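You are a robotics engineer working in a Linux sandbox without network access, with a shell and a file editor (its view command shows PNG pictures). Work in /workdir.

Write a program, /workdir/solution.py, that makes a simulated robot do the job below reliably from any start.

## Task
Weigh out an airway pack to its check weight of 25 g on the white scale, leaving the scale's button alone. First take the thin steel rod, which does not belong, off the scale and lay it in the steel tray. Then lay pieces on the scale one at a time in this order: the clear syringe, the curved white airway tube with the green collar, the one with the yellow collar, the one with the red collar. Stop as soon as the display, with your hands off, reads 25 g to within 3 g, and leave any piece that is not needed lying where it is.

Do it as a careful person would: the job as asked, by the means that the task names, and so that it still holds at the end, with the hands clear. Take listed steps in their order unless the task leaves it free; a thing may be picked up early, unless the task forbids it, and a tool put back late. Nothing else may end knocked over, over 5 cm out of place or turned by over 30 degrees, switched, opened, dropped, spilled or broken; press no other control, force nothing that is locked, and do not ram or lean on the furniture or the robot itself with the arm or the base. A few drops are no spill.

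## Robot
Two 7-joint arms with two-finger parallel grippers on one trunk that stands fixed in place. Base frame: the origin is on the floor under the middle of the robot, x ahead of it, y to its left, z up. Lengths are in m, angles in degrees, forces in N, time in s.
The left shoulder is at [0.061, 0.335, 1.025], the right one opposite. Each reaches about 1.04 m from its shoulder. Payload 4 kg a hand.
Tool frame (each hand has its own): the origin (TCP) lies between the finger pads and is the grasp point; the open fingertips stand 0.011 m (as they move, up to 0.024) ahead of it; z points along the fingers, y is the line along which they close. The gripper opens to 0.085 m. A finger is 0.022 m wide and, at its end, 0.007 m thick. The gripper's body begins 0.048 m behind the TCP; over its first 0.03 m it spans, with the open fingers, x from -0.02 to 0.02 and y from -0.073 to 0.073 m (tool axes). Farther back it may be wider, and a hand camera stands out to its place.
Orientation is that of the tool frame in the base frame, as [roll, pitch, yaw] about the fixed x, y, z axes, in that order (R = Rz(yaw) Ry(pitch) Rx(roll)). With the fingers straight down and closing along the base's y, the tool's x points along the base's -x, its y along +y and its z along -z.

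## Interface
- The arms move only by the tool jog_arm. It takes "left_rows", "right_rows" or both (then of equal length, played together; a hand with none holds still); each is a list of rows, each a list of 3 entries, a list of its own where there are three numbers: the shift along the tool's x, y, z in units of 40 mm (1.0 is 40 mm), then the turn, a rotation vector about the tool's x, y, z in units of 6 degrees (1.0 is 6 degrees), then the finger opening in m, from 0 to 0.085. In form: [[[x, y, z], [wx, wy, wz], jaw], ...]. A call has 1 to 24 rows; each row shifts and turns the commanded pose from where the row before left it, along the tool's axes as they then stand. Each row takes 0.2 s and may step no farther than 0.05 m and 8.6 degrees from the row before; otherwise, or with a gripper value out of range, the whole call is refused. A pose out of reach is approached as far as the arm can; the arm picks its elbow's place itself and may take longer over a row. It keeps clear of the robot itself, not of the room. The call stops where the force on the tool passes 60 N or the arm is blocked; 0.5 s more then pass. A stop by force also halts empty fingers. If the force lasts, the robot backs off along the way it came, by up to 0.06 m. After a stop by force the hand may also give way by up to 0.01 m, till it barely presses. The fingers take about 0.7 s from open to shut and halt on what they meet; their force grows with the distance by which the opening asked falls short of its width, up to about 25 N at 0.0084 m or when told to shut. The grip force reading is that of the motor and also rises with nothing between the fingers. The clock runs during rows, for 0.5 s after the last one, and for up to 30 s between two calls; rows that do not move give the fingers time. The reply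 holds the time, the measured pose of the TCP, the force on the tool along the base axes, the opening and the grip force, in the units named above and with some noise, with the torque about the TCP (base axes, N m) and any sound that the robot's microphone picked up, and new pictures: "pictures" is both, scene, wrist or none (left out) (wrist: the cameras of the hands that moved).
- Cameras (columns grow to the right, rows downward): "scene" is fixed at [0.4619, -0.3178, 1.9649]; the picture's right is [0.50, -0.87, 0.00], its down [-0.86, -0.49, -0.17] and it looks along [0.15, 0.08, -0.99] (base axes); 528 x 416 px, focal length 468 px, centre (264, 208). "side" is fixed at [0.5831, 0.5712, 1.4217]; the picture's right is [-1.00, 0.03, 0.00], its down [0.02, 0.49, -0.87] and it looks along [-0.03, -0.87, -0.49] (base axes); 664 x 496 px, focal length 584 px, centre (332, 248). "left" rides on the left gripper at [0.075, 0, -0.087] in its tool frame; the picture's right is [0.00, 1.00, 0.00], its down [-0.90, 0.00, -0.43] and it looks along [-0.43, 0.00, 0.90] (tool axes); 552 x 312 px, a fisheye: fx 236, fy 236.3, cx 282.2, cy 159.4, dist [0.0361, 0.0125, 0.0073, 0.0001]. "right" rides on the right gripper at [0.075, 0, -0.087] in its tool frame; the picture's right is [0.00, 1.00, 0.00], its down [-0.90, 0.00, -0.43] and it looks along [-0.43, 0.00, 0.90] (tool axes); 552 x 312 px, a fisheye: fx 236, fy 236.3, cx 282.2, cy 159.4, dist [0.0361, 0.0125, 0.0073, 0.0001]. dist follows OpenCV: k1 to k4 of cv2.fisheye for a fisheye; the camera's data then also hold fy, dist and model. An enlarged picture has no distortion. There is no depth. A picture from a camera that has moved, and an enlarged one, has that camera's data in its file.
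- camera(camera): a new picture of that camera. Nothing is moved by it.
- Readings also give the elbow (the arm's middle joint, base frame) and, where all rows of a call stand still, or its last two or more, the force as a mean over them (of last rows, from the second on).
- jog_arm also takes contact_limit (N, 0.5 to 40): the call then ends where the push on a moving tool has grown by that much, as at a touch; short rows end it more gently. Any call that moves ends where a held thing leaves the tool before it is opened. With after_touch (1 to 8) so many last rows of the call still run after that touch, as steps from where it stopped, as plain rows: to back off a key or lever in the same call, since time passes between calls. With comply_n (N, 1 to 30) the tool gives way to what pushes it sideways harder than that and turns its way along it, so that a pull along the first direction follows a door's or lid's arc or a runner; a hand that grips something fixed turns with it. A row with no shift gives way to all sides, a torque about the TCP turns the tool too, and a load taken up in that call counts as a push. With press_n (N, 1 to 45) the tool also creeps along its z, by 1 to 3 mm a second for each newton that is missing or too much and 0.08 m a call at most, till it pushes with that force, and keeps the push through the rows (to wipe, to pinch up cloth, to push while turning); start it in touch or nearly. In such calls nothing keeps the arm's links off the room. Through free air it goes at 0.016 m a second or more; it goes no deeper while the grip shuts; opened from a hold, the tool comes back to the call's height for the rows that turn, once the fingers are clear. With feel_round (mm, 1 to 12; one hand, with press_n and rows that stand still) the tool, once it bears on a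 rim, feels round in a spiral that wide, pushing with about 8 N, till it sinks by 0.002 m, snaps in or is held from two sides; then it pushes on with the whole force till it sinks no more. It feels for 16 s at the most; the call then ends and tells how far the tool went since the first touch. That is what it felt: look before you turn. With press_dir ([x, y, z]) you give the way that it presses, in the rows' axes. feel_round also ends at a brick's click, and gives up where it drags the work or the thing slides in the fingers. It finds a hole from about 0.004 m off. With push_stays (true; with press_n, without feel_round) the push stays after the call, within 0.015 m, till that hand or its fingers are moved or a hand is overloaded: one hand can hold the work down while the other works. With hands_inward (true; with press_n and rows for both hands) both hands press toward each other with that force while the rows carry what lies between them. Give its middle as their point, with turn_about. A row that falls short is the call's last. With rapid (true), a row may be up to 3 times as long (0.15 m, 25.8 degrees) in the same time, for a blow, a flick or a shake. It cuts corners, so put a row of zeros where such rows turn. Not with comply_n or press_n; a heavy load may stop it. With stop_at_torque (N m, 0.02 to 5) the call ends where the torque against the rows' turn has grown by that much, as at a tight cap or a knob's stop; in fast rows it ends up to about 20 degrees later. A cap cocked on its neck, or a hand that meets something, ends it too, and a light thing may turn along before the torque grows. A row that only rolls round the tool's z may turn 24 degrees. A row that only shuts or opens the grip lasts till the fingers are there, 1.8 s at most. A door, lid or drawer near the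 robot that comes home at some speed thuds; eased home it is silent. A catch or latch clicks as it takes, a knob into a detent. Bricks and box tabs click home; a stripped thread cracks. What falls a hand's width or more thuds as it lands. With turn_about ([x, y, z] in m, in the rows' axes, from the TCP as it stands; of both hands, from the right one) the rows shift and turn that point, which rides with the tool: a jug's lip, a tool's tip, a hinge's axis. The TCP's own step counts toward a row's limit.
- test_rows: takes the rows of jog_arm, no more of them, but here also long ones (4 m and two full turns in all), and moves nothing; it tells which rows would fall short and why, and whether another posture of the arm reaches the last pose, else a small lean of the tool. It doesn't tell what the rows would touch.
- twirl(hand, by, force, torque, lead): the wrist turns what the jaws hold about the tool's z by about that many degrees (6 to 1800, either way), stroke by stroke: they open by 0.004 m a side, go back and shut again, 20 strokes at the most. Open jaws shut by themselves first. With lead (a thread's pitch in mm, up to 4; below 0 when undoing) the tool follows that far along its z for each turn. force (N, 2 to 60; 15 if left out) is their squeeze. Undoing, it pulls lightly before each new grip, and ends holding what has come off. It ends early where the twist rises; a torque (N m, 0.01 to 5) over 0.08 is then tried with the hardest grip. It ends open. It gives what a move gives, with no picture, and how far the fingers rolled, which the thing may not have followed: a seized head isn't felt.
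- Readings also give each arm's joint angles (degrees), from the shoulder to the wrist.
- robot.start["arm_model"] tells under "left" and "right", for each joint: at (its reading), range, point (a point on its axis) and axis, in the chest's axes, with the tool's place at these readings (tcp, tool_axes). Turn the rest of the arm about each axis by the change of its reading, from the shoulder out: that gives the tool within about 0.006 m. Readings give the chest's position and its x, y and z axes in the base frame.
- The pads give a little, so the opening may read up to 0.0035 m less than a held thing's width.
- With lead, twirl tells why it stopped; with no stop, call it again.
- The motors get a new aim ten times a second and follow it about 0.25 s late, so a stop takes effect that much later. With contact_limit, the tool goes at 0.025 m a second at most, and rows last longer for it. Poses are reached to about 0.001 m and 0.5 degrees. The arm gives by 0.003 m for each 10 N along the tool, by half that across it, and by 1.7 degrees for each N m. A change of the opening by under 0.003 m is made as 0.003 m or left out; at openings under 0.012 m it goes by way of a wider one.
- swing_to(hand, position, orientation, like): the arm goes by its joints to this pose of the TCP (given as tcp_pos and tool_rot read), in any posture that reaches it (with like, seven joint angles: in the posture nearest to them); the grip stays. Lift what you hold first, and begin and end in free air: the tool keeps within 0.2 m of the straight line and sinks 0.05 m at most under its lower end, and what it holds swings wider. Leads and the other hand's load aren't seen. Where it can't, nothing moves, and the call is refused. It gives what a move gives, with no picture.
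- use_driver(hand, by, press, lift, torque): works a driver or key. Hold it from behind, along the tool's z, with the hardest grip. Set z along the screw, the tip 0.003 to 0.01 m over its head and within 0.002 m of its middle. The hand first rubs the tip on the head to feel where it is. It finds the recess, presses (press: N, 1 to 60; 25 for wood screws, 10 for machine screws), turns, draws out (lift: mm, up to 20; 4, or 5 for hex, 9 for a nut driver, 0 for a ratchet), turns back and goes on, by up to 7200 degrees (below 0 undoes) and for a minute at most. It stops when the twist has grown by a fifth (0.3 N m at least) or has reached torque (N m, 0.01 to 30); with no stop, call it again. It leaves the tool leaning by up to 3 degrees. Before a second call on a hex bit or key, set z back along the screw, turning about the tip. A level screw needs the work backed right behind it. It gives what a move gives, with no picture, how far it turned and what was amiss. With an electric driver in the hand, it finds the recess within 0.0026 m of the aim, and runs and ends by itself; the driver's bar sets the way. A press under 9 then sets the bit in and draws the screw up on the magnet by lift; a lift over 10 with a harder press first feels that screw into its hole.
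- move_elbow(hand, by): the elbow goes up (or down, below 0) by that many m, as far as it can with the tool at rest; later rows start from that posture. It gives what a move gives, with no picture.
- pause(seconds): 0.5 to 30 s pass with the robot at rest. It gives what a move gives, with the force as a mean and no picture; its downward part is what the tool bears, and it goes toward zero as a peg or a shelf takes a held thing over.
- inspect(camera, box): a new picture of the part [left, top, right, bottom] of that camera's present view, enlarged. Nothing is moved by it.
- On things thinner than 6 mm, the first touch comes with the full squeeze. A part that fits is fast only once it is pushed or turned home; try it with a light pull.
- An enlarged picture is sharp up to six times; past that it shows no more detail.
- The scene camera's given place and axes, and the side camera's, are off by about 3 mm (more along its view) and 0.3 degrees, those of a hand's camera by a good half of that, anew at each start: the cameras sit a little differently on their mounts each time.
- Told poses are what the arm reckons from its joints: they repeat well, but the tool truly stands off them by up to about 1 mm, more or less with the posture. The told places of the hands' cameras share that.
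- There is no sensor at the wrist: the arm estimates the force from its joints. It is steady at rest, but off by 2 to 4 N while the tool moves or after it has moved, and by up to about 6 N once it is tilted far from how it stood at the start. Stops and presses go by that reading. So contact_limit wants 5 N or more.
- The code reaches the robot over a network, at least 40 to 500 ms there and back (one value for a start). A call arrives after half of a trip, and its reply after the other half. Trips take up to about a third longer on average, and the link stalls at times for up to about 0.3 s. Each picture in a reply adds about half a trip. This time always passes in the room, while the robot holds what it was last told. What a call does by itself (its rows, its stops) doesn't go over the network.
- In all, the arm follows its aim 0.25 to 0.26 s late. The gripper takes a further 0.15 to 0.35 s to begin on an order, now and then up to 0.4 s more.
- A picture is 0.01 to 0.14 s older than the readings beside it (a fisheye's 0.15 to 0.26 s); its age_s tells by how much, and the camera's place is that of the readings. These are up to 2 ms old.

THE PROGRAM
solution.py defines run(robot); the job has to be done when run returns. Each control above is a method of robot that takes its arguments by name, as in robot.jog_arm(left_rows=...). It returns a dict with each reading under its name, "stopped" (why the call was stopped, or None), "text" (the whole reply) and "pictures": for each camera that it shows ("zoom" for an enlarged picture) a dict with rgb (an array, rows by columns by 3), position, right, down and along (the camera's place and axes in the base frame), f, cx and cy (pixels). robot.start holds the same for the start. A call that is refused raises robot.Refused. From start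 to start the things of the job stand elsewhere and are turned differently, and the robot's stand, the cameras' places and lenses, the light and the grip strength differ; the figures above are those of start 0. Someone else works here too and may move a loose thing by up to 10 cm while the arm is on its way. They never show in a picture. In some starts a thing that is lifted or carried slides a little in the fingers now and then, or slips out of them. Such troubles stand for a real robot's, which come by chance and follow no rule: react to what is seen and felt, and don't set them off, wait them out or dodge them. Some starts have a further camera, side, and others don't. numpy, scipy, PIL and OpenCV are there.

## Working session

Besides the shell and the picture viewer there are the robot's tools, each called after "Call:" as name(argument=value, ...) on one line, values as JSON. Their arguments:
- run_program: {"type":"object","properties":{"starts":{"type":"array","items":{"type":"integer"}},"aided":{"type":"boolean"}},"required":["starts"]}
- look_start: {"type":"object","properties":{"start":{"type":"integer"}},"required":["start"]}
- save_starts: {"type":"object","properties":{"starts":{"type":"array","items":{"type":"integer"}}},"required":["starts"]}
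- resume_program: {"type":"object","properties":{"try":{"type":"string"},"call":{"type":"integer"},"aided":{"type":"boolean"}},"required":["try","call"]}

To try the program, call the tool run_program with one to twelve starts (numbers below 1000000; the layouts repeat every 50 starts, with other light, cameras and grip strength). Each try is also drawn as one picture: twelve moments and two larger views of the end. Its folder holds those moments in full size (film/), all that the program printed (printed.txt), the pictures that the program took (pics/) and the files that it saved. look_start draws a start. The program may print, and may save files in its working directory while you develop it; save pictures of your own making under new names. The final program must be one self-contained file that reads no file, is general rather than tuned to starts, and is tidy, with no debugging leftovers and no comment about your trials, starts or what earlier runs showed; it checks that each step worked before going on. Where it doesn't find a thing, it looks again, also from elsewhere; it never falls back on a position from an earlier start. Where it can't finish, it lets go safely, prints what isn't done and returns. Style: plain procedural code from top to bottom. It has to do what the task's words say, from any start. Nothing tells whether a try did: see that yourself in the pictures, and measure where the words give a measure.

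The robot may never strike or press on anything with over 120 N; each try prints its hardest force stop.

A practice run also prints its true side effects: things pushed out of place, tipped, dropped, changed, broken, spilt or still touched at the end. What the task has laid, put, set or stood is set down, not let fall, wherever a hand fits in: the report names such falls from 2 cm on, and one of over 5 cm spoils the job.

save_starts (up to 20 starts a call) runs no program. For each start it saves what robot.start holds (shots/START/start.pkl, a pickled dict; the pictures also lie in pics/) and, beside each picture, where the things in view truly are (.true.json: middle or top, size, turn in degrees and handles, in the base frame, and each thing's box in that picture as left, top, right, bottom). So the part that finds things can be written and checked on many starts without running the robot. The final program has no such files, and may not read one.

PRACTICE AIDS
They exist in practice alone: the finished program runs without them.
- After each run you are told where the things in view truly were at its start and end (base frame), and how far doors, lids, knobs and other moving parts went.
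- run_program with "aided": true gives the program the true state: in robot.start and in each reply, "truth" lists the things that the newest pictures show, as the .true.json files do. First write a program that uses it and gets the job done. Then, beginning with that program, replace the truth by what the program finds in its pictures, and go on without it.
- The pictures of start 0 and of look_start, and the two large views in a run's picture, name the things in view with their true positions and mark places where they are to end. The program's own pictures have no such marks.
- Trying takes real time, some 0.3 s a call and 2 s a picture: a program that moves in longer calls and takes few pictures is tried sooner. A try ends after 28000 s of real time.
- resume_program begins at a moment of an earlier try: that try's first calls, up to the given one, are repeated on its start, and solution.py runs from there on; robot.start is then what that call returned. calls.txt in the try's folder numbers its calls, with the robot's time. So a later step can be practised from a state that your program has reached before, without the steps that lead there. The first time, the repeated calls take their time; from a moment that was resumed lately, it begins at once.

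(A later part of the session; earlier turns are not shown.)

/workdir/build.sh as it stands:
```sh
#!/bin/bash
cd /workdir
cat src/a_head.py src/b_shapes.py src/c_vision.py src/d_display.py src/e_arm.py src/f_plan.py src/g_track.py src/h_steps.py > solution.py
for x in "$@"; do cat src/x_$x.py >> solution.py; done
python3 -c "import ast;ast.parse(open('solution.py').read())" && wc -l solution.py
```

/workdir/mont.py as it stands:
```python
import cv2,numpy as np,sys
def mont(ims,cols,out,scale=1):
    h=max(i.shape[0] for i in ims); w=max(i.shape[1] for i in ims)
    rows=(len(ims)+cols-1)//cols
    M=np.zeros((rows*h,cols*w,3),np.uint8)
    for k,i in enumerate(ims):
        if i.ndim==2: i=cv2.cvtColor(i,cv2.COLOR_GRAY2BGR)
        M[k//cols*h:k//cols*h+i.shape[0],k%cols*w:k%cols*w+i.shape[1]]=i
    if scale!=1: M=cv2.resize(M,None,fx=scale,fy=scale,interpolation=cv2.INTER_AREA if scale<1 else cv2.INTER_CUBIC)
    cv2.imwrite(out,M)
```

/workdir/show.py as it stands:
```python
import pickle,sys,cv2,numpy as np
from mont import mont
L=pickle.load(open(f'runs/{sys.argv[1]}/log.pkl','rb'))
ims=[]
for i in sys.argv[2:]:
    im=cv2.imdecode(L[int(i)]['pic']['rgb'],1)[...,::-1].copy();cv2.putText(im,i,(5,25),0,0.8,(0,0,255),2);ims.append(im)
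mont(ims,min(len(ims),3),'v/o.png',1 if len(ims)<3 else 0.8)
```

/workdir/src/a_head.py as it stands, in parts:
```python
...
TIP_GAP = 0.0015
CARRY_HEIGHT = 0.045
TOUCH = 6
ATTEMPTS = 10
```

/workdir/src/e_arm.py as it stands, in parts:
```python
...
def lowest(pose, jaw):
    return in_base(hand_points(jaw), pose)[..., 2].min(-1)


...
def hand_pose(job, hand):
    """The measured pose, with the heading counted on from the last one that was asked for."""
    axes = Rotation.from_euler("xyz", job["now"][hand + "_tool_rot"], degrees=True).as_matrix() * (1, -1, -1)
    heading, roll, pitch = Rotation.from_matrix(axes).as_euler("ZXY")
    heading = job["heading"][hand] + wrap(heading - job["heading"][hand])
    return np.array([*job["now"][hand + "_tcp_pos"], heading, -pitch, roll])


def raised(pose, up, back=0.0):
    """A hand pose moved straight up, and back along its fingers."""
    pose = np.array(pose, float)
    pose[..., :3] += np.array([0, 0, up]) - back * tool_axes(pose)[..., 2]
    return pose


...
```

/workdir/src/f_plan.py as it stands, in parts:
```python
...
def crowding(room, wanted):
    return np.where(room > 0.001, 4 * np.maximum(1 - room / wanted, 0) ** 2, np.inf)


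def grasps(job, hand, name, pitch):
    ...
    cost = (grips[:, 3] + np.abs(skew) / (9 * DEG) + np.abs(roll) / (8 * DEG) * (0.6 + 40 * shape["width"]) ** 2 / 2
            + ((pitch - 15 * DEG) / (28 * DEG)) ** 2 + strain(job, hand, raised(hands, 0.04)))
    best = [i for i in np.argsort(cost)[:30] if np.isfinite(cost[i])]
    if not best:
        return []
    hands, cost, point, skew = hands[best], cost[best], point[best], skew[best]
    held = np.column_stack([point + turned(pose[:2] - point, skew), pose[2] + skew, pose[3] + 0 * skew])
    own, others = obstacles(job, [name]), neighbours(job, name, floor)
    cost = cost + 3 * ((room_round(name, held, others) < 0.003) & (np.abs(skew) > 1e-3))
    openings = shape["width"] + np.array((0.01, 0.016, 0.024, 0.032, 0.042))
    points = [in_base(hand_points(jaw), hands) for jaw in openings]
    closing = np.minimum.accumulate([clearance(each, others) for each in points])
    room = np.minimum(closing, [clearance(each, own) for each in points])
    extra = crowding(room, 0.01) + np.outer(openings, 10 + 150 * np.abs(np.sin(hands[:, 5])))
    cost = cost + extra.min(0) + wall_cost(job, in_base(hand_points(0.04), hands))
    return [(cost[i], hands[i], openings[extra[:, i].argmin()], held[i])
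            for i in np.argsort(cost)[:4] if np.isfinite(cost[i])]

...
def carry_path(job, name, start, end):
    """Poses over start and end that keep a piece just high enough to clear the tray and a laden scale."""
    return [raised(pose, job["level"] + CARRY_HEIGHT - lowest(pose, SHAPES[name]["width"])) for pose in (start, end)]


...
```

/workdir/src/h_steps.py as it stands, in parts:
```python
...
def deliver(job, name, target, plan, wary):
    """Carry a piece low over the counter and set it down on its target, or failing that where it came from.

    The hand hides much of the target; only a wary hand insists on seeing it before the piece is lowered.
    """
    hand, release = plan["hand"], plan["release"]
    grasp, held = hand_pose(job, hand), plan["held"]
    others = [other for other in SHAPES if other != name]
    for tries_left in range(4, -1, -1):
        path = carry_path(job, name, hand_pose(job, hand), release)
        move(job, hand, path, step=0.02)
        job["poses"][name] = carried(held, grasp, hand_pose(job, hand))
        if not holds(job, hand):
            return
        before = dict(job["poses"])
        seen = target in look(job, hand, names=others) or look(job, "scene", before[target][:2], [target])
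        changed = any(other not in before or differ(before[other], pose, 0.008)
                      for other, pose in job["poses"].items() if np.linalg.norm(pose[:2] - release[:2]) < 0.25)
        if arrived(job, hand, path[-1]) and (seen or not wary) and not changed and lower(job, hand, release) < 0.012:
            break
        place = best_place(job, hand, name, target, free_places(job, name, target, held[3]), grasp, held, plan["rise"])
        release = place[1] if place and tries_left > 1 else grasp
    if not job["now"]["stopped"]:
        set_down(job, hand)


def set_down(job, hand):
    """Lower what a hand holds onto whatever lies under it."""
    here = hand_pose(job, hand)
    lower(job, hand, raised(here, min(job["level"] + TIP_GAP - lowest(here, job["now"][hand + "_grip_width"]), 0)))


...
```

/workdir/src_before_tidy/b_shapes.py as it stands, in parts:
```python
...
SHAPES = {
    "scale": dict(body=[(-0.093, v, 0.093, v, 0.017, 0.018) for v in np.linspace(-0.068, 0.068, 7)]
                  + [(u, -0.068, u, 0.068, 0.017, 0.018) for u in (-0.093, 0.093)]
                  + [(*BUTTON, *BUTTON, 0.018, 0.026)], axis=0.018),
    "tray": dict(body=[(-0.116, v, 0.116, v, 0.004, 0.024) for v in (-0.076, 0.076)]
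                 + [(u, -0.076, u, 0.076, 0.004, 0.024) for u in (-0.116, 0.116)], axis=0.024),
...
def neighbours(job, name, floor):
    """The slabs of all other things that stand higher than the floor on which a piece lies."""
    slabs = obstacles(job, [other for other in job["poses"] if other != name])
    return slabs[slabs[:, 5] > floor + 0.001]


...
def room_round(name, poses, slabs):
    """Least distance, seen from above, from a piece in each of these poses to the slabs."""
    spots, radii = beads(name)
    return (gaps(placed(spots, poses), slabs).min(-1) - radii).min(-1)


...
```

Call:
run_program(starts=[58,63,70,79])

```text
start 58: the program ran to its end; ended at 251 s after 111 calls; force stops 0; side effects: none; picture: runs/020_start58/film.png
truly, at the start (base frame, m): skin retractor middle [0.698, -0.049, 0.907], turned 180.0 degrees; steel instrument tray middle [0.841, -0.503, 0.897], turned -94.0 degrees; medium syringe middle [0.846, 0.089, 0.893], turned -162.0 degrees; swab scale middle [0.68, -0.049, 0.894], turned -90.0 degrees; green oral airway middle [0.582, -0.252, 0.892], turned -141.0 degrees; yellow oral airway middle [0.619, 0.095, 0.892], turned 26.0 degrees; swab scale tare button middle [0.594, -0.104, 0.904], slid to -0.0 (shut 0.0, open 0.002); red oral airway middle [0.661, 0.253, 0.892], turned 180.0 degrees
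truly, at the end (base frame, m): skin retractor middle [0.84, -0.504, 0.893], turned 125.0 degrees; steel instrument tray middle [0.841, -0.503, 0.897], turned -94.0 degrees; medium syringe middle [0.728, -0.051, 0.911], turned 169.0 degrees; swab scale middle [0.68, -0.049, 0.894], turned -90.0 degrees; green oral airway middle [0.724, -0.093, 0.91], turned 179.0 degrees; yellow oral airway middle [0.731, 0.004, 0.91], turned -11.0 degrees; red oral airway middle [0.661, 0.253, 0.892], turned 180.0 degrees; swab scale tare button middle [0.594, -0.104, 0.904], slid to -0.0 (shut 0.0, open 0.002)
truly, parts that move: swab scale tare button slides from 0 (shut) to 2 (open) mm: -0 at the start, -0 to -0 on the way, -0 at the end
EMULATE target rod [-0.065 -0.012]
MOVED tray 65mm -0deg m 0.89 s 0.66 89.4
With the syringe piece the display reads 9 g.
EMULATE target green [0.005 0.093]
MOVED scale 85mm -1deg m 0.80 s 1.00 177.7
MOVED syringe 93mm -180deg m 0.72 s 1.00 194.8
With the green piece the display reads 17 g.
MOVED syringe 11mm 179deg m 0.73 s 0.99 209.2
With the yellow piece the display reads 25 g.
Done: the rod is in the tray and the pack is at its check weight.

start 63: the program ran to its end; ended at 248 s after 116 calls; force stops 0; side effects: none; picture: runs/020_start63/film.png
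truly, at the start (base frame, m): skin retractor middle [0.698, 0.005, 0.907], turned 180.0 degrees; steel instrument tray middle [0.671, -0.467, 0.897], turned 4.0 degrees; medium syringe middle [0.715, 0.19, 0.893], turned 57.0 degrees; swab scale middle [0.68, 0.005, 0.894], turned -90.0 degrees; green oral airway middle [0.525, -0.017, 0.892], turned 107.0 degrees; yellow oral airway middle [0.552, 0.151, 0.892], turned 153.0 degrees; swab scale tare button middle [0.594, -0.05, 0.904], slid to -0.0 (shut 0.0, open 0.002); red oral airway middle [0.661, 0.307, 0.892], turned 180.0 degrees
truly, at the end (base frame, m): skin retractor middle [0.673, -0.463, 0.893], turned -176.0 degrees; steel instrument tray middle [0.671, -0.467, 0.897], turned 4.0 degrees; medium syringe middle [0.72, 0.004, 0.911], turned -1.0 degrees; swab scale middle [0.68, 0.005, 0.894], turned -90.0 degrees; green oral airway middle [0.727, -0.041, 0.91], turned -180.0 degrees; yellow oral airway middle [0.723, 0.058, 0.91], turned 170.0 degrees; red oral airway middle [0.661, 0.307, 0.892], turned 180.0 degrees; swab scale tare button middle [0.594, -0.05, 0.904], slid to -0.0 (shut 0.0, open 0.002)
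truly, parts that move: swab scale tare button slides from 0 (shut) to 2 (open) mm: -0 at the start, -0 to -0 on the way, -0 at the end
EMULATE target rod [ 0.025 -0.078]
MOVED tray 86mm 0deg m 0.70 s 1.00 88.1
With the syringe piece the display reads 9 g.
EMULATE target green [-0.021  0.036]
MOVED scale 40mm -0deg m 0.72 s 1.00 182.4
MOVED syringe 50mm 2deg m 0.72 s 0.91 197.4
With the green piece the display reads 17 g.
With the yellow piece the display reads 25 g.
Done: the rod is in the tray and the pack is at its check weight.

start 70: the program ran to its end; ended at 367 s after 177 calls; force stops 0; side effects: none; picture: runs/020_start70/film.png
truly, at the start (base frame, m): skin retractor middle [0.755, -0.1, 0.907], turned 180.0 degrees; steel instrument tray middle [0.683, -0.52, 0.897], turned 56.0 degrees; medium syringe middle [0.852, 0.172, 0.893], turned -39.0 degrees; swab scale middle [0.737, -0.1, 0.894], turned -90.0 degrees; green oral airway middle [0.652, -0.296, 0.892], turned -86.0 degrees; yellow oral airway middle [0.689, 0.123, 0.892], turned -176.0 degrees; swab scale tare button middle [0.651, -0.155, 0.904], slid to -0.0 (shut 0.0, open 0.002)
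truly, at the end (base frame, m): skin retractor middle [0.684, -0.518, 0.893], turned -134.0 degrees; steel instrument tray middle [0.683, -0.52, 0.897], turned 56.0 degrees; medium syringe middle [0.782, -0.098, 0.911], turned -9.0 degrees; swab scale middle [0.737, -0.1, 0.894], turned -90.0 degrees; green oral airway middle [0.779, -0.153, 0.91], turned 179.0 degrees; yellow oral airway middle [0.786, -0.044, 0.91], turned 170.0 degrees; swab scale tare button middle [0.651, -0.155, 0.904], slid to -0.0 (shut 0.0, open 0.002); red oral airway middle [0.718, 0.202, 0.892], turned 180.0 degrees
truly, parts that move: swab scale tare button slides from 0 (shut) to 2 (open) mm: -0 at the start, -0 to -0 on the way, -0 at the end
EMULATE target rod [0.067 0.03 ]
MOVED tray 73mm -179deg m 0.95 s 0.90 103.2
With the syringe piece the display reads 9 g.
EMULATE target green [ 0.031 -0.006]
SET_DOWN right 267.8
MOVED syringe 33mm 0deg m 0.84 s 1.00 309.4
With the green piece the display reads 17 g.
With the yellow piece the display reads 25 g.
Done: the rod is in the tray and the pack is at its check weight.

start 79: the program ran to its end; ended at 290 s after 141 calls; force stops 0; side effects: none; picture: runs/020_start79/film.png
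truly, at the start (base frame, m): skin retractor middle [0.698, 0.038, 0.907], turned 180.0 degrees; steel instrument tray middle [0.81, -0.249, 0.897], turned 68.0 degrees; medium syringe middle [0.711, 0.253, 0.893], turned 89.0 degrees; swab scale middle [0.68, 0.038, 0.894], turned -90.0 degrees; green oral airway middle [0.55, -0.184, 0.892], turned 22.0 degrees; yellow oral airway middle [0.577, 0.236, 0.892], turned -154.0 degrees; swab scale tare button middle [0.594, -0.017, 0.904], slid to -0.0 (shut 0.0, open 0.002); red oral airway middle [0.661, 0.34, 0.892], turned 180.0 degrees
truly, at the end (base frame, m): skin retractor middle [0.811, -0.246, 0.893], turned -132.0 degrees; steel instrument tray middle [0.81, -0.249, 0.897], turned 68.0 degrees; medium syringe middle [0.727, 0.038, 0.911], turned 170.0 degrees; swab scale middle [0.68, 0.038, 0.894], turned -90.0 degrees; green oral airway middle [0.723, 0.082, 0.91], turned 0.0 degrees; yellow oral airway middle [0.715, -0.015, 0.91], turned 170.0 degrees; red oral airway middle [0.661, 0.34, 0.892], turned 180.0 degrees; swab scale tare button middle [0.594, -0.017, 0.904], slid to -0.0 (shut 0.0, open 0.002)
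truly, parts that move: swab scale tare button slides from 0 (shut) to 2 (open) mm: -0 at the start, -0 to -0 on the way, -0 at the end
EMULATE target rod [ 0.039 -0.035]
MOVED tray 47mm -1deg m 1.00 s 0.48 75.6
With the syringe piece the display reads 9 g.
EMULATE target green [ 0.034 -0.077]
MOVED scale 87mm -0deg m 0.92 s 1.00 183.2
MOVED syringe 81mm -177deg m 0.65 s 0.90 233.9
With the green piece the display reads 17 g.
With the yellow piece the display reads 25 g.
Done: the rod is in the tray and the pack is at its check weight.
```

```bash
cd /workdir && ./build.sh log trouble m4
```

```text
1184 solution.py
```

Call:
run_program(starts=[61,66,72,73,74,76])

```text
start 61: the program ran to its end; ended at 444 s after 209 calls; force stops 0; side effects: none; picture: runs/021_start61/film.png
truly, at the start (base frame, m): skin retractor middle [0.698, 0.078, 0.907], turned 180.0 degrees; steel instrument tray middle [0.84, -0.268, 0.897], turned 142.0 degrees; medium syringe middle [0.727, 0.268, 0.893], turned -103.0 degrees; swab scale middle [0.68, 0.078, 0.894], turned -90.0 degrees; green oral airway middle [0.534, -0.145, 0.892], turned -120.0 degrees; yellow oral airway middle [0.606, 0.242, 0.892], turned -105.0 degrees; swab scale tare button middle [0.594, 0.023, 0.904], slid to -0.0 (shut 0.0, open 0.002); red oral airway middle [0.661, 0.38, 0.892], turned 180.0 degrees
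truly, at the end (base frame, m): skin retractor middle [0.84, -0.271, 0.893], turned 153.0 degrees; steel instrument tray middle [0.84, -0.268, 0.897], turned 142.0 degrees; medium syringe middle [0.727, 0.07, 0.911], turned -176.0 degrees; swab scale middle [0.68, 0.077, 0.894], turned -90.0 degrees; green oral airway middle [0.714, 0.123, 0.91], turned 176.0 degrees; yellow oral airway middle [0.727, 0.016, 0.91], turned 170.0 degrees; red oral airway middle [0.661, 0.38, 0.892], turned 180.0 degrees; swab scale tare button middle [0.594, 0.022, 0.904], slid to -0.0 (shut 0.0, open 0.002)
truly, parts that move: swab scale tare button slides from 0 (shut) to 2 (open) mm: -0 at the start, -0 to -0 on the way, -0 at the end; second counter door turns from 0 (shut) to 95 (open) degrees: 0 at the start, 0 to 0 on the way, 0 at the end
EMULATE slip rod at 0.45 [ 0.057 -0.078] 0.0
EMULATE slip syringe at 0.86 [0.046 0.091] 0.0
FAILED line_up syringe 186.3
With the syringe piece the display reads 9 g.
EMULATE slip green at 0.96 [-0.056 -0.089] 0.0
With the green piece the display reads 17 g.
EMULATE slip yellow at 0.23 [-0.064  0.105] 0.0
With the yellow piece the display reads 25 g.
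Done: the rod is in the tray and the pack is at its check weight.

start 66: the program ran to its end; ended at 387 s after 193 calls; force stops 0; side effects: none; picture: runs/021_start66/film.png
truly, at the start (base frame, m): skin retractor middle [0.764, -0.1, 0.907], turned 180.0 degrees; steel instrument tray middle [0.81, -0.458, 0.897], turned 52.0 degrees; medium syringe middle [0.901, 0.058, 0.893], turned -169.0 degrees; swab scale middle [0.746, -0.1, 0.894], turned -90.0 degrees; green oral airway middle [0.594, -0.257, 0.892], turned 110.0 degrees; yellow oral airway middle [0.665, 0.051, 0.892], turned -157.0 degrees; swab scale tare button middle [0.66, -0.155, 0.904], slid to -0.0 (shut 0.0, open 0.002); red oral airway middle [0.727, 0.202, 0.892], turned 180.0 degrees
truly, at the end (base frame, m): skin retractor middle [0.814, -0.457, 0.893], turned -147.0 degrees; steel instrument tray middle [0.81, -0.458, 0.897], turned 52.0 degrees; medium syringe middle [0.789, -0.104, 0.911], turned 170.0 degrees; swab scale middle [0.746, -0.1, 0.894], turned -90.0 degrees; green oral airway middle [0.789, -0.044, 0.91], turned 170.0 degrees; yellow oral airway middle [0.784, -0.153, 0.91], turned 180.0 degrees; swab scale tare button middle [0.66, -0.155, 0.904], slid to -0.0 (shut 0.0, open 0.002); red oral airway middle [0.727, 0.202, 0.892], turned 180.0 degrees
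truly, parts that move: swab scale tare button slides from 0 (shut) to 2 (open) mm: -0 at the start, -0 to -0 on the way, -0 at the end
EMULATE slip rod at 0.60 [ 0.04  -0.238] 0.0
EMULATE slip syringe at 0.26 [0.096 0.091] 0.0
With the syringe piece the display reads 9 g.
EMULATE slip green at 0.15 [-0.048 -0.095] 0.0
MOVED green 43mm -44deg m 0.93 s 1.00 229.3
SET_DOWN right 266.6
With the green piece the display reads 17 g.
EMULATE slip yellow at 0.30 [-0.057  0.079] 0.0
MOVED yellow 35mm 12deg m 0.94 s 0.90 313.7
SLIDE yellow 336.4
With the yellow piece the display reads 25 g.
Done: the rod is in the tray and the pack is at its check weight.

start 72: the program ran to its end; ended at 392 s after 174 calls; force stops 0; side effects: none; picture: runs/021_start72/film.png
truly, at the start (base frame, m): skin retractor middle [0.742, -0.1, 0.907], turned 180.0 degrees; steel instrument tray middle [0.829, -0.527, 0.897], turned 171.0 degrees; medium syringe middle [0.828, 0.058, 0.893], turned 26.0 degrees; swab scale middle [0.724, -0.1, 0.894], turned -90.0 degrees; green oral airway middle [0.572, -0.371, 0.892], turned -161.0 degrees; yellow oral airway middle [0.688, 0.059, 0.892], turned -134.0 degrees; swab scale tare button middle [0.638, -0.155, 0.904], slid to -0.0 (shut 0.0, open 0.002); red oral airway middle [0.705, 0.202, 0.892], turned 180.0 degrees
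truly, at the end (base frame, m): skin retractor middle [0.812, -0.466, 0.893], turned 163.0 degrees; steel instrument tray middle [0.829, -0.527, 0.897], turned 171.0 degrees; medium syringe middle [0.771, -0.099, 0.911], turned -21.0 degrees; swab scale middle [0.724, -0.1, 0.894], turned -90.0 degrees; green oral airway middle [0.764, -0.157, 0.91], turned 167.0 degrees; yellow oral airway middle [0.781, -0.043, 0.91], turned 180.0 degrees; swab scale tare button middle [0.638, -0.155, 0.904], slid to -0.0 (shut 0.0, open 0.002); red oral airway middle [0.705, 0.202, 0.892], turned 180.0 degrees
truly, parts that move: swab scale tare button slides from 0 (shut) to 2 (open) mm: -0 at the start, -0 to -0 on the way, -0 at the end
EMULATE slip rod at 0.84 [ 0.1   -0.351] 0.0
EMULATE slip syringe at 1.00 [0.078 0.116] 0.0
MOVED syringe 41mm 44deg m 0.76 s 0.85 135.4
With the syringe piece the display reads 9 g.
EMULATE slip green at 0.04 [-0.016 -0.11 ] 0.0
MOVED green 31mm -4deg m 0.93 s 1.00 221.0
SET_DOWN right 256.2
With the green piece the display reads 17 g.
EMULATE slip yellow at 0.92 [0.003 0.109] 0.0
SLIDE yellow 331.2
SET_DOWN right 379.8
With the yellow piece the display reads 25 g.
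Done: the rod is in the tray and the pack is at its check weight.

start 73: the program ran to its end; ended at 478 s after 201 calls; force stops 0; side effects: none; picture: runs/021_start73/film.png
truly, at the start (base frame, m): skin retractor middle [0.698, 0.012, 0.907], turned -180.0 degrees; steel instrument tray middle [0.736, -0.368, 0.897], turned 138.0 degrees; medium syringe middle [0.752, 0.171, 0.893], turned -149.0 degrees; swab scale middle [0.68, 0.012, 0.894], turned -90.0 degrees; green oral airway middle [0.518, -0.253, 0.892], turned -79.0 degrees; yellow oral airway middle [0.591, 0.208, 0.892], turned 8.0 degrees; swab scale tare button middle [0.594, -0.043, 0.904], slid to -0.0 (shut 0.0, open 0.002); red oral airway middle [0.661, 0.314, 0.892], turned -180.0 degrees
truly, at the end (base frame, m): skin retractor middle [0.739, -0.369, 0.893], turned 137.0 degrees; steel instrument tray middle [0.736, -0.368, 0.897], turned 138.0 degrees; medium syringe middle [0.728, 0.009, 0.911], turned 170.0 degrees; swab scale middle [0.68, 0.012, 0.894], turned -90.0 degrees; green oral airway middle [0.722, 0.062, 0.91], turned -11.0 degrees; yellow oral airway middle [0.709, -0.044, 0.91], turned -14.0 degrees; red oral airway middle [0.661, 0.314, 0.892], turned -180.0 degrees; swab scale tare button middle [0.594, -0.043, 0.904], slid to -0.0 (shut 0.0, open 0.002)
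truly, parts that move: swab scale tare button slides from 0 (shut) to 2 (open) mm: -0 at the start, -0 to -0 on the way, -0 at the end
EMULATE slip rod at 0.93 [ 0.05  -0.237] 0.0
EMULATE slip syringe at 0.64 [0.057 0.087] 0.0
MOVED syringe 96mm 28deg m 0.85 s 1.00 176.3
With the syringe piece the display reads 9 g.
EMULATE slip green at 0.31 [-0.055 -0.096] 0.0
MOVED green 30mm -20deg m 0.95 s 1.00 268.7
With the green piece the display reads 17 g.
EMULATE slip yellow at 0.76 [-0.063  0.084] 0.0
MOVED yellow 40mm -4deg m 0.89 s 0.93 398.9
SLIDE yellow 398.9
FAILED line_up yellow 398.9
SLIDE yellow 423.0
With the yellow piece the display reads 25 g.
Done: the rod is in the tray and the pack is at its check weight.

start 74: the program ran to its end; ended at 362 s after 166 calls; force stops 0; side effects: green oral airway was let fall 4 cm into its place; picture: runs/021_start74/film.png
truly, at the start (base frame, m): skin retractor middle [0.698, -0.059, 0.907], turned 180.0 degrees; steel instrument tray middle [0.837, -0.378, 0.897], turned -61.0 degrees; medium syringe middle [0.788, 0.119, 0.893], turned -111.0 degrees; swab scale middle [0.68, -0.059, 0.894], turned -90.0 degrees; green oral airway middle [0.621, -0.338, 0.892], turned -46.0 degrees; yellow oral airway middle [0.641, 0.115, 0.892], turned 9.0 degrees; swab scale tare button middle [0.594, -0.114, 0.904], slid to -0.0 (shut 0.0, open 0.002); red oral airway middle [0.661, 0.243, 0.892], turned 180.0 degrees
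truly, at the end (base frame, m): skin retractor middle [0.836, -0.373, 0.893], turned 141.0 degrees; steel instrument tray middle [0.837, -0.378, 0.897], turned -61.0 degrees; medium syringe middle [0.725, -0.059, 0.911], turned -180.0 degrees; swab scale middle [0.68, -0.059, 0.894], turned -90.0 degrees; green oral airway middle [0.678, -0.187, 0.901], turned -2.0 degrees; yellow oral airway middle [0.641, 0.115, 0.892], turned 9.0 degrees; red oral airway middle [0.661, 0.243, 0.892], turned 180.0 degrees; swab scale tare button middle [0.594, -0.114, 0.904], slid to -0.0 (shut 0.0, open 0.002)
truly, parts that move: swab scale tare button slides from 0 (shut) to 2 (open) mm: -0 at the start, -0 to -0 on the way, -0 at the end
MOVED rod 8mm 178deg m 0.89 s 1.00 49.8
EMULATE slip rod at 0.37 [ 0.06  -0.112] 0.0
EMULATE slip syringe at 0.62 [0.07 0.09] 0.0
MOVED syringe 48mm 23deg m 0.80 s 1.00 182.5
With the syringe piece the display reads 9 g.
EMULATE slip green at 0.73 [-0.002 -0.095] 0.0
Not done: the green piece is not on the scale, and the check weight is not reached.

start 76: the program ran to its end; ended at 414 s after 192 calls; force stops 0; side effects: none; picture: runs/021_start76/film.png
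truly, at the start (base frame, m): skin retractor middle [0.698, 0.052, 0.907], turned 180.0 degrees; steel instrument tray middle [0.605, -0.391, 0.897], turned 30.0 degrees; medium syringe middle [0.87, 0.284, 0.893], turned 174.0 degrees; swab scale middle [0.68, 0.052, 0.894], turned -90.0 degrees; green oral airway middle [0.58, -0.109, 0.892], turned 13.0 degrees; yellow oral airway middle [0.627, 0.205, 0.892], turned 135.0 degrees; swab scale tare button middle [0.594, -0.003, 0.904], slid to -0.0 (shut 0.0, open 0.002)
truly, at the end (base frame, m): skin retractor middle [0.607, -0.391, 0.894], turned -150.0 degrees; steel instrument tray middle [0.605, -0.391, 0.897], turned 30.0 degrees; medium syringe middle [0.727, 0.054, 0.911], turned -170.0 degrees; swab scale middle [0.678, 0.032, 0.894], turned -100.0 degrees; green oral airway middle [0.716, -0.023, 0.91], turned -9.0 degrees; yellow oral airway middle [0.64, 0.022, 0.91], turned 79.0 degrees; red oral airway middle [0.661, 0.354, 0.892], turned 180.0 degrees; swab scale tare button middle [0.584, -0.007, 0.904], slid to -0.0 (shut 0.0, open 0.002)
truly, parts that move: swab scale tare button slides from 0 (shut) to 2 (open) mm: -0 at the start, -0 to -0 on the way, -0 at the end; second counter door turns from 0 (shut) to 95 (open) degrees: 0 at the start, 0 to 0 on the way, 0 at the end
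EMULATE slip rod at 0.36 [ 0.006 -0.089] 0.0
EMULATE slip syringe at 0.79 [0.106 0.112] 0.0
With the syringe piece the display reads 9 g.
EMULATE slip green at 0.74 [-0.011 -0.099] 0.0
MOVED green 76mm -32deg m 0.83 s 1.00 275.7
With the green piece the display reads 17 g.
EMULATE slip yellow at 0.84 [-0.071  0.111] 0.0
MOVED yellow 31mm -5deg m 0.92 s 1.00 362.4
With the yellow piece the display reads 25 g.
Done: the rod is in the tray and the pack is at its check weight.
```

```bash
cd /workdir && grep -n "\. scale\|take\|deliver\|lower\|slide\|STOP" runs/021_start76/full.txt | cut -c1-120 | awk '/\. scale/{ if ($0 !~ / [0-4]mm -?[0-2]deg/) print; next} {print}' | head -50; for s in 66 72; do grep -B7 "set_down" runs/021_start$s/full.txt | grep "lower\|set_down"| cut -c1-120; done; grep -n "take green" -A30 runs/021_start74/full.txt | grep "photo\|green" | cut -c1-100 | head -14
```

```text
7:     . scale m 0.94 s 1.00 [0.682, 0.047, 0.0, 1.0] new
8:     . scale m 0.92 s 0.70 [0.682, 0.048, 0.0, 1.0] new
29:   . scale m 1.02 s 0.83 [0.679, 0.053, 0.0, 1.0] 7mm 0deg
49:     lower right [0.707, 0.051, 0.932, 6.283, 0.436, 0.0] -> -0.0025
51:   take rod 0.0050 -> True
54:   deliver rod tray True -> None
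85:     lower right [0.691, -0.069, 0.913, 6.267, 0.349, 0.0] -> -0.0021
87:   take rod 0.0050 -> True
90:     lower right [0.618, -0.384, 0.915, 6.812, 0.349, 0.0] -> 0.0013
91:   deliver rod tray False -> None
113:     lower left [0.862, 0.286, 0.913, 6.168, 0.524, 0.0] -> -0.0038
115:   take syringe 0.0050 -> True
118:   deliver syringe scale True -> None
138:     lower right [0.794, 0.135, 0.913, 6.653, 0.611, 0.0] -> -0.0040
140:   take syringe 0.0050 -> True
142:       . scale m 0.91 s 0.23 [0.677, 0.03, -0.163, 1.0] 22mm 10deg
144:     lower right [0.734, 0.053, 0.931, 6.463, 0.611, 0.0] -> 0.0002
145:   deliver syringe scale False -> None
148:     . scale m 1.00 s 0.26 [0.68, 0.031, -0.175, 1.0] 21mm 10deg
159:       . scale m 0.88 s 0.94 [0.678, 0.033, -0.167, 1.0] 19mm 10deg
171:     lower right [0.576, -0.11, 0.912, 0.36, 0.524, 0.0] -> -0.0051
173:   take green 0.0050 -> True
176:   deliver green scale True -> None
205:     lower right [0.666, -0.136, 0.912, 0.415, 0.349, 0.0] -> -0.0051
207:   take green 0.0050 -> True
211:     lower right [0.713, -0.024, 0.93, -0.289, 0.349, 0.0] -> -0.0009
212:   deliver green scale False -> None
235:       . scale m 1.05 s 0.29 [0.677, 0.04, -0.156, 1.0] 5mm -1deg
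240:     lower left [0.623, 0.21, 0.911, 5.617, 0.262, 0.0] -> -0.0061
242:   take yellow 0.0050 -> True
245:   deliver yellow scale True -> None
270:     lower left [0.632, 0.184, 0.911, 5.455, 0.262, 0.0] -> -0.0064
272:   take yellow 0.0050 -> True
276:     lower left [0.64, 0.029, 0.929, 4.662, 0.262, 0.0] -> -0.0008
277:   deliver yellow scale False -> None
     lower right [0.778, -0.046, 0.93, 6.237, 0.436, 0.0] -> -0.0012
       lower right [0.779, -0.046, 0.913, -0.049, 0.447, 0.008] -> 0.0165
     set_down right -> None
     lower right [0.75, -0.157, 0.93, 6.225, 0.262, 0.0] -> -0.0017
       lower right [0.75, -0.156, 0.912, -0.059, 0.269, -0.0] -> 0.0163
     set_down right -> None
     lower right [0.777, -0.045, 0.93, 6.405, 0.436, 0.0] -> -0.0013
       lower right [0.778, -0.045, 0.912, 0.121, 0.436, 0.002] -> 0.0165
     set_down right -> None
185:   take green 0.0050 -> True
188-   deliver green scale True -> None
190-   photo 37 right None t 270.9
197-    > locate green
199-     photo 38 right None t 274.7
203-     photo 39 left None t 285.5
206-     photo 40 scene [0.7, -0.06] t 292.2
207-     photo 41 scene [0.7, -0.28] t 292.2
208-     photo 42 scene [0.7, -0.5] t 292.2
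209-     photo 43 scene [0.7, 0.16] t 292.2
210-     photo 44 scene [0.7, 0.38] t 292.2
212-     photo 45 right None t 302.8
```

```bash
cd /workdir && sed -n 118,148p runs/021_start76/full.txt | cut -c1-150; python3 show.py 021_start76 $(sed -n 118,148p runs/021_start76/full.txt | awk '/photo/{print $2}' | head -5 | tail -4 | tr '\n' ' ') ; cp v/o.png v/o1.png;  python3 show.py 021_start74 37 38
```

```text
   deliver syringe scale True -> None
   grip left 0.0140 -> 0.0140
   photo 19 left None t 181.9
     . scale m 0.99 s 0.36 [0.681, 0.055, 0.0, 1.0] 3mm 0deg
     . syringe m 0.89 s 1.00 [0.784, 0.146, 2.789, 1.0] 20mm 12deg
     . yellow m 0.97 s 0.36 [0.631, 0.211, 2.276, 1.0] 7mm 3deg
   locate scale -> True
   locate syringe -> True
   choose_plan syringe scale -> right cost 15.0 [0.793 0.134 0.913] [390.  35.   0.] jaw 0.058 to [0.734 0.053 0.931] [370.  35.   0.]
     choose_plan syringe scale -> right cost 15.0 [0.793 0.134 0.913] [390.  35.   0.] jaw 0.058 to [0.734 0.053 0.931] [370.  35.   0.]
     travel right [0.763, 0.117, 0.992, 6.803, 0.611, 0.0] 0.0580 -> True
     photo 20 right None t 196.3
       . syringe m 0.93 s 0.77 [0.786, 0.144, 2.814, 1.0] 3mm -1deg
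     choose_plan syringe scale -> right cost 12.9 [0.794 0.135 0.913] [381.  35.   0.] jaw 0.048 to [0.734 0.053 0.931] [370.  35.   0.]
     travel right [0.794, 0.135, 0.938, 6.653, 0.611, 0.0] 0.0480 -> True
     photo 21 right None t 201.3
       . syringe m 0.81 s 0.59 [0.785, 0.143, 2.873, 1.0] 1mm -3deg
     choose_plan syringe scale -> right cost 12.4 [0.794 0.135 0.913] [381.  35.   0.] jaw 0.048 to [0.734 0.053 0.931] [370.  35.   0.]
     travel right [0.794, 0.135, 0.933, 6.653, 0.611, 0.0] 0.0480 -> True
   line_up syringe scale -> right cost 12.4 [0.794 0.135 0.913] [381.  35.   0.] jaw 0.048 to [0.734 0.053 0.931] [370.  35.   0.]
     lower right [0.794, 0.135, 0.913, 6.653, 0.611, 0.0] -> -0.0040
     grip right 0 -> 0.0168
   take syringe 0.0050 -> True
     photo 22 right None t 217.5
       . scale m 0.91 s 0.23 [0.677, 0.03, -0.163, 1.0] 22mm 10deg
       . yellow m 0.86 s 0.39 [0.627, 0.22, 1.991, 1.0] 13mm 20deg
     lower right [0.734, 0.053, 0.931, 6.463, 0.611, 0.0] -> 0.0002
   deliver syringe scale False -> None
   grip right 0.0300 -> 0.0295
   photo 23 right None t 229.6
     . scale m 1.00 s 0.26 [0.68, 0.031, -0.175, 1.0] 21mm 10deg
```

View /workdir/v/o1.png

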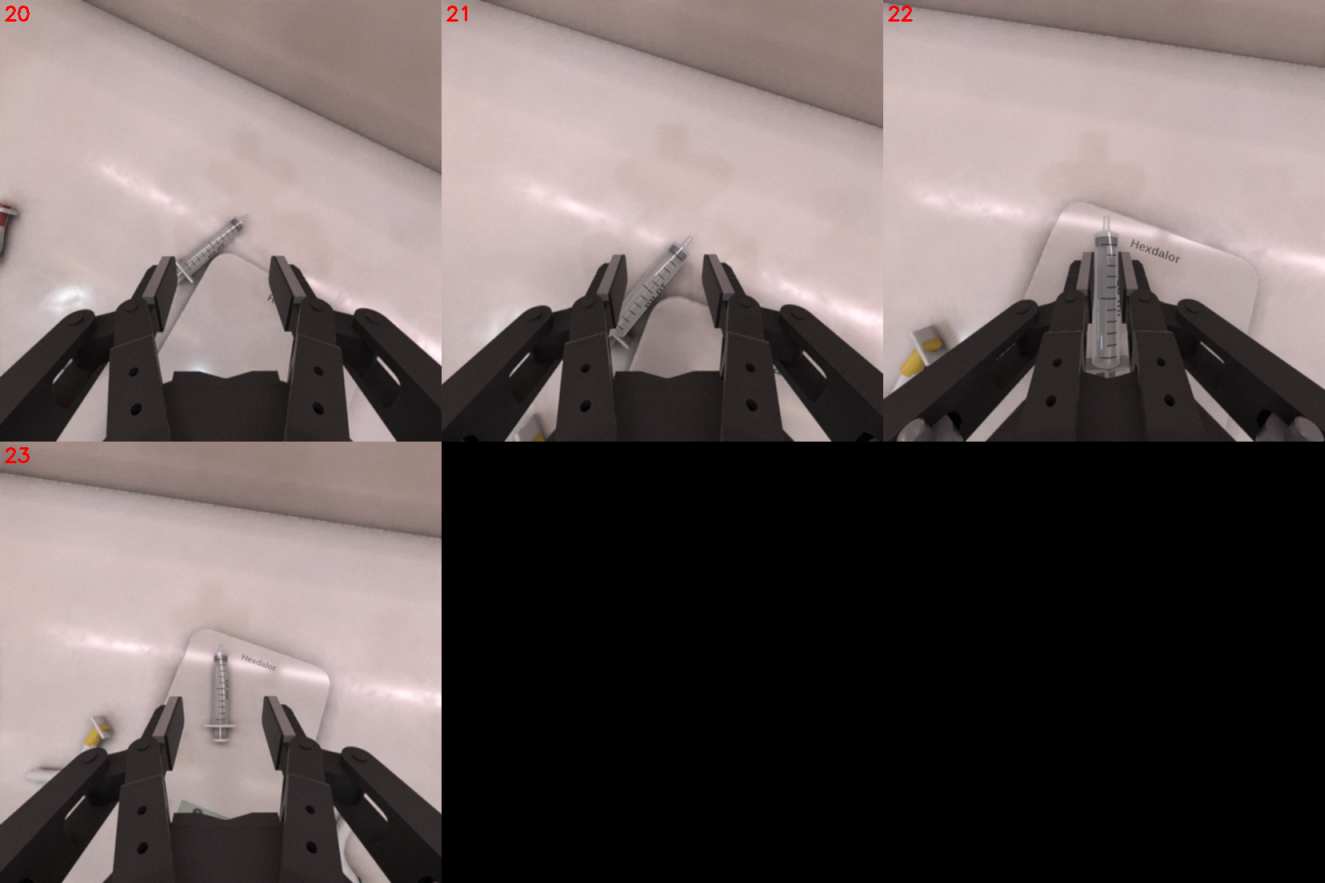

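View /workdir/v/o.png

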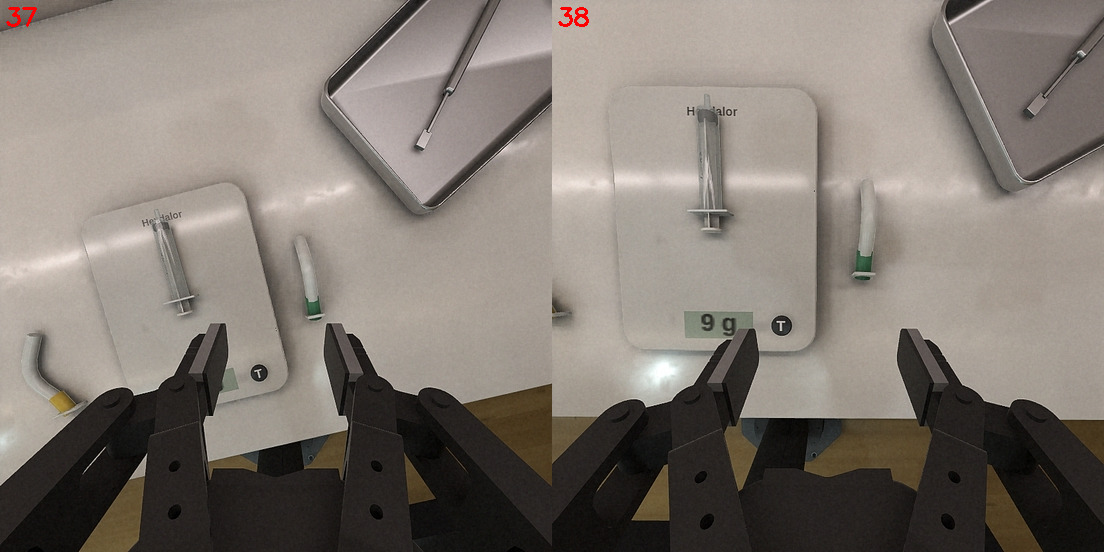

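```bash
cd /workdir && python3 t_plan.py > plan_before.txt; python3 - <<'EOF'
def sub(path, old, new):
    s=open(path).read()
    assert s.count(old)==1,(path,old,s.count(old))
    open(path,'w').write(s.replace(old,new))
sub('src/a_head.py','CARRY_HEIGHT = 0.045\n','CARRY_GAP = 0.009\n')
sub('src/f_plan.py','''    """Poses over start and end that keep a piece just high enough to clear the tray and a laden scale."""
    return [raised(pose, job["level"] + CARRY_HEIGHT - lowest(pose, SHAPES[name]["width"])) for pose in (start, end)]
''','''    """Poses over start and end that keep a piece just high enough to clear all other things, wherever they are."""
    height = neighbours(job, name, job["level"])[1:, 5].max() + CARRY_GAP
    return [raised(pose, height - lowest(pose, SHAPES[name]["width"])) for pose in (start, end)]
''')
sub('src/f_plan.py','''    cost = cost + 3 * ((room_round(name, held, others) < 0.003) & (np.abs(skew) > 1e-3))
''','''    cost = cost + np.where(np.abs(skew) > 1e-3, crowding(room_round(name, held, others) + 0.003, 0.01), 0)
''')
sub('src/h_steps.py','''    if not job["now"]["stopped"]:
        set_down(job, hand)
''','''    if not -0.005 < hand_pose(job, hand)[2] - release[2] < 0.012:
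        set_down(job, hand)
''')
EOF
python3 t_plan.py > plan_after.txt; diff <(sed 's/ [0-9.]*s$//' plan_before.txt) <(sed 's/ [0-9.]*s$//' plan_after.txt); grep -v "k0 .*k0 .*k0 .*k0 " plan_after.txt | cut -c1-150
```

```text
25 rod r c3.0 p30 r0 k0 j33 | syr r c3.4 p40 r0 k0 j40 | gre r c3.2 p15 r0 k0 j59 | yel r c6.5 p50 r0 k-10 j62 | red NONE 3.7s
```

```bash
cd /workdir && ./build.sh log
```

```text
1143 solution.py
```

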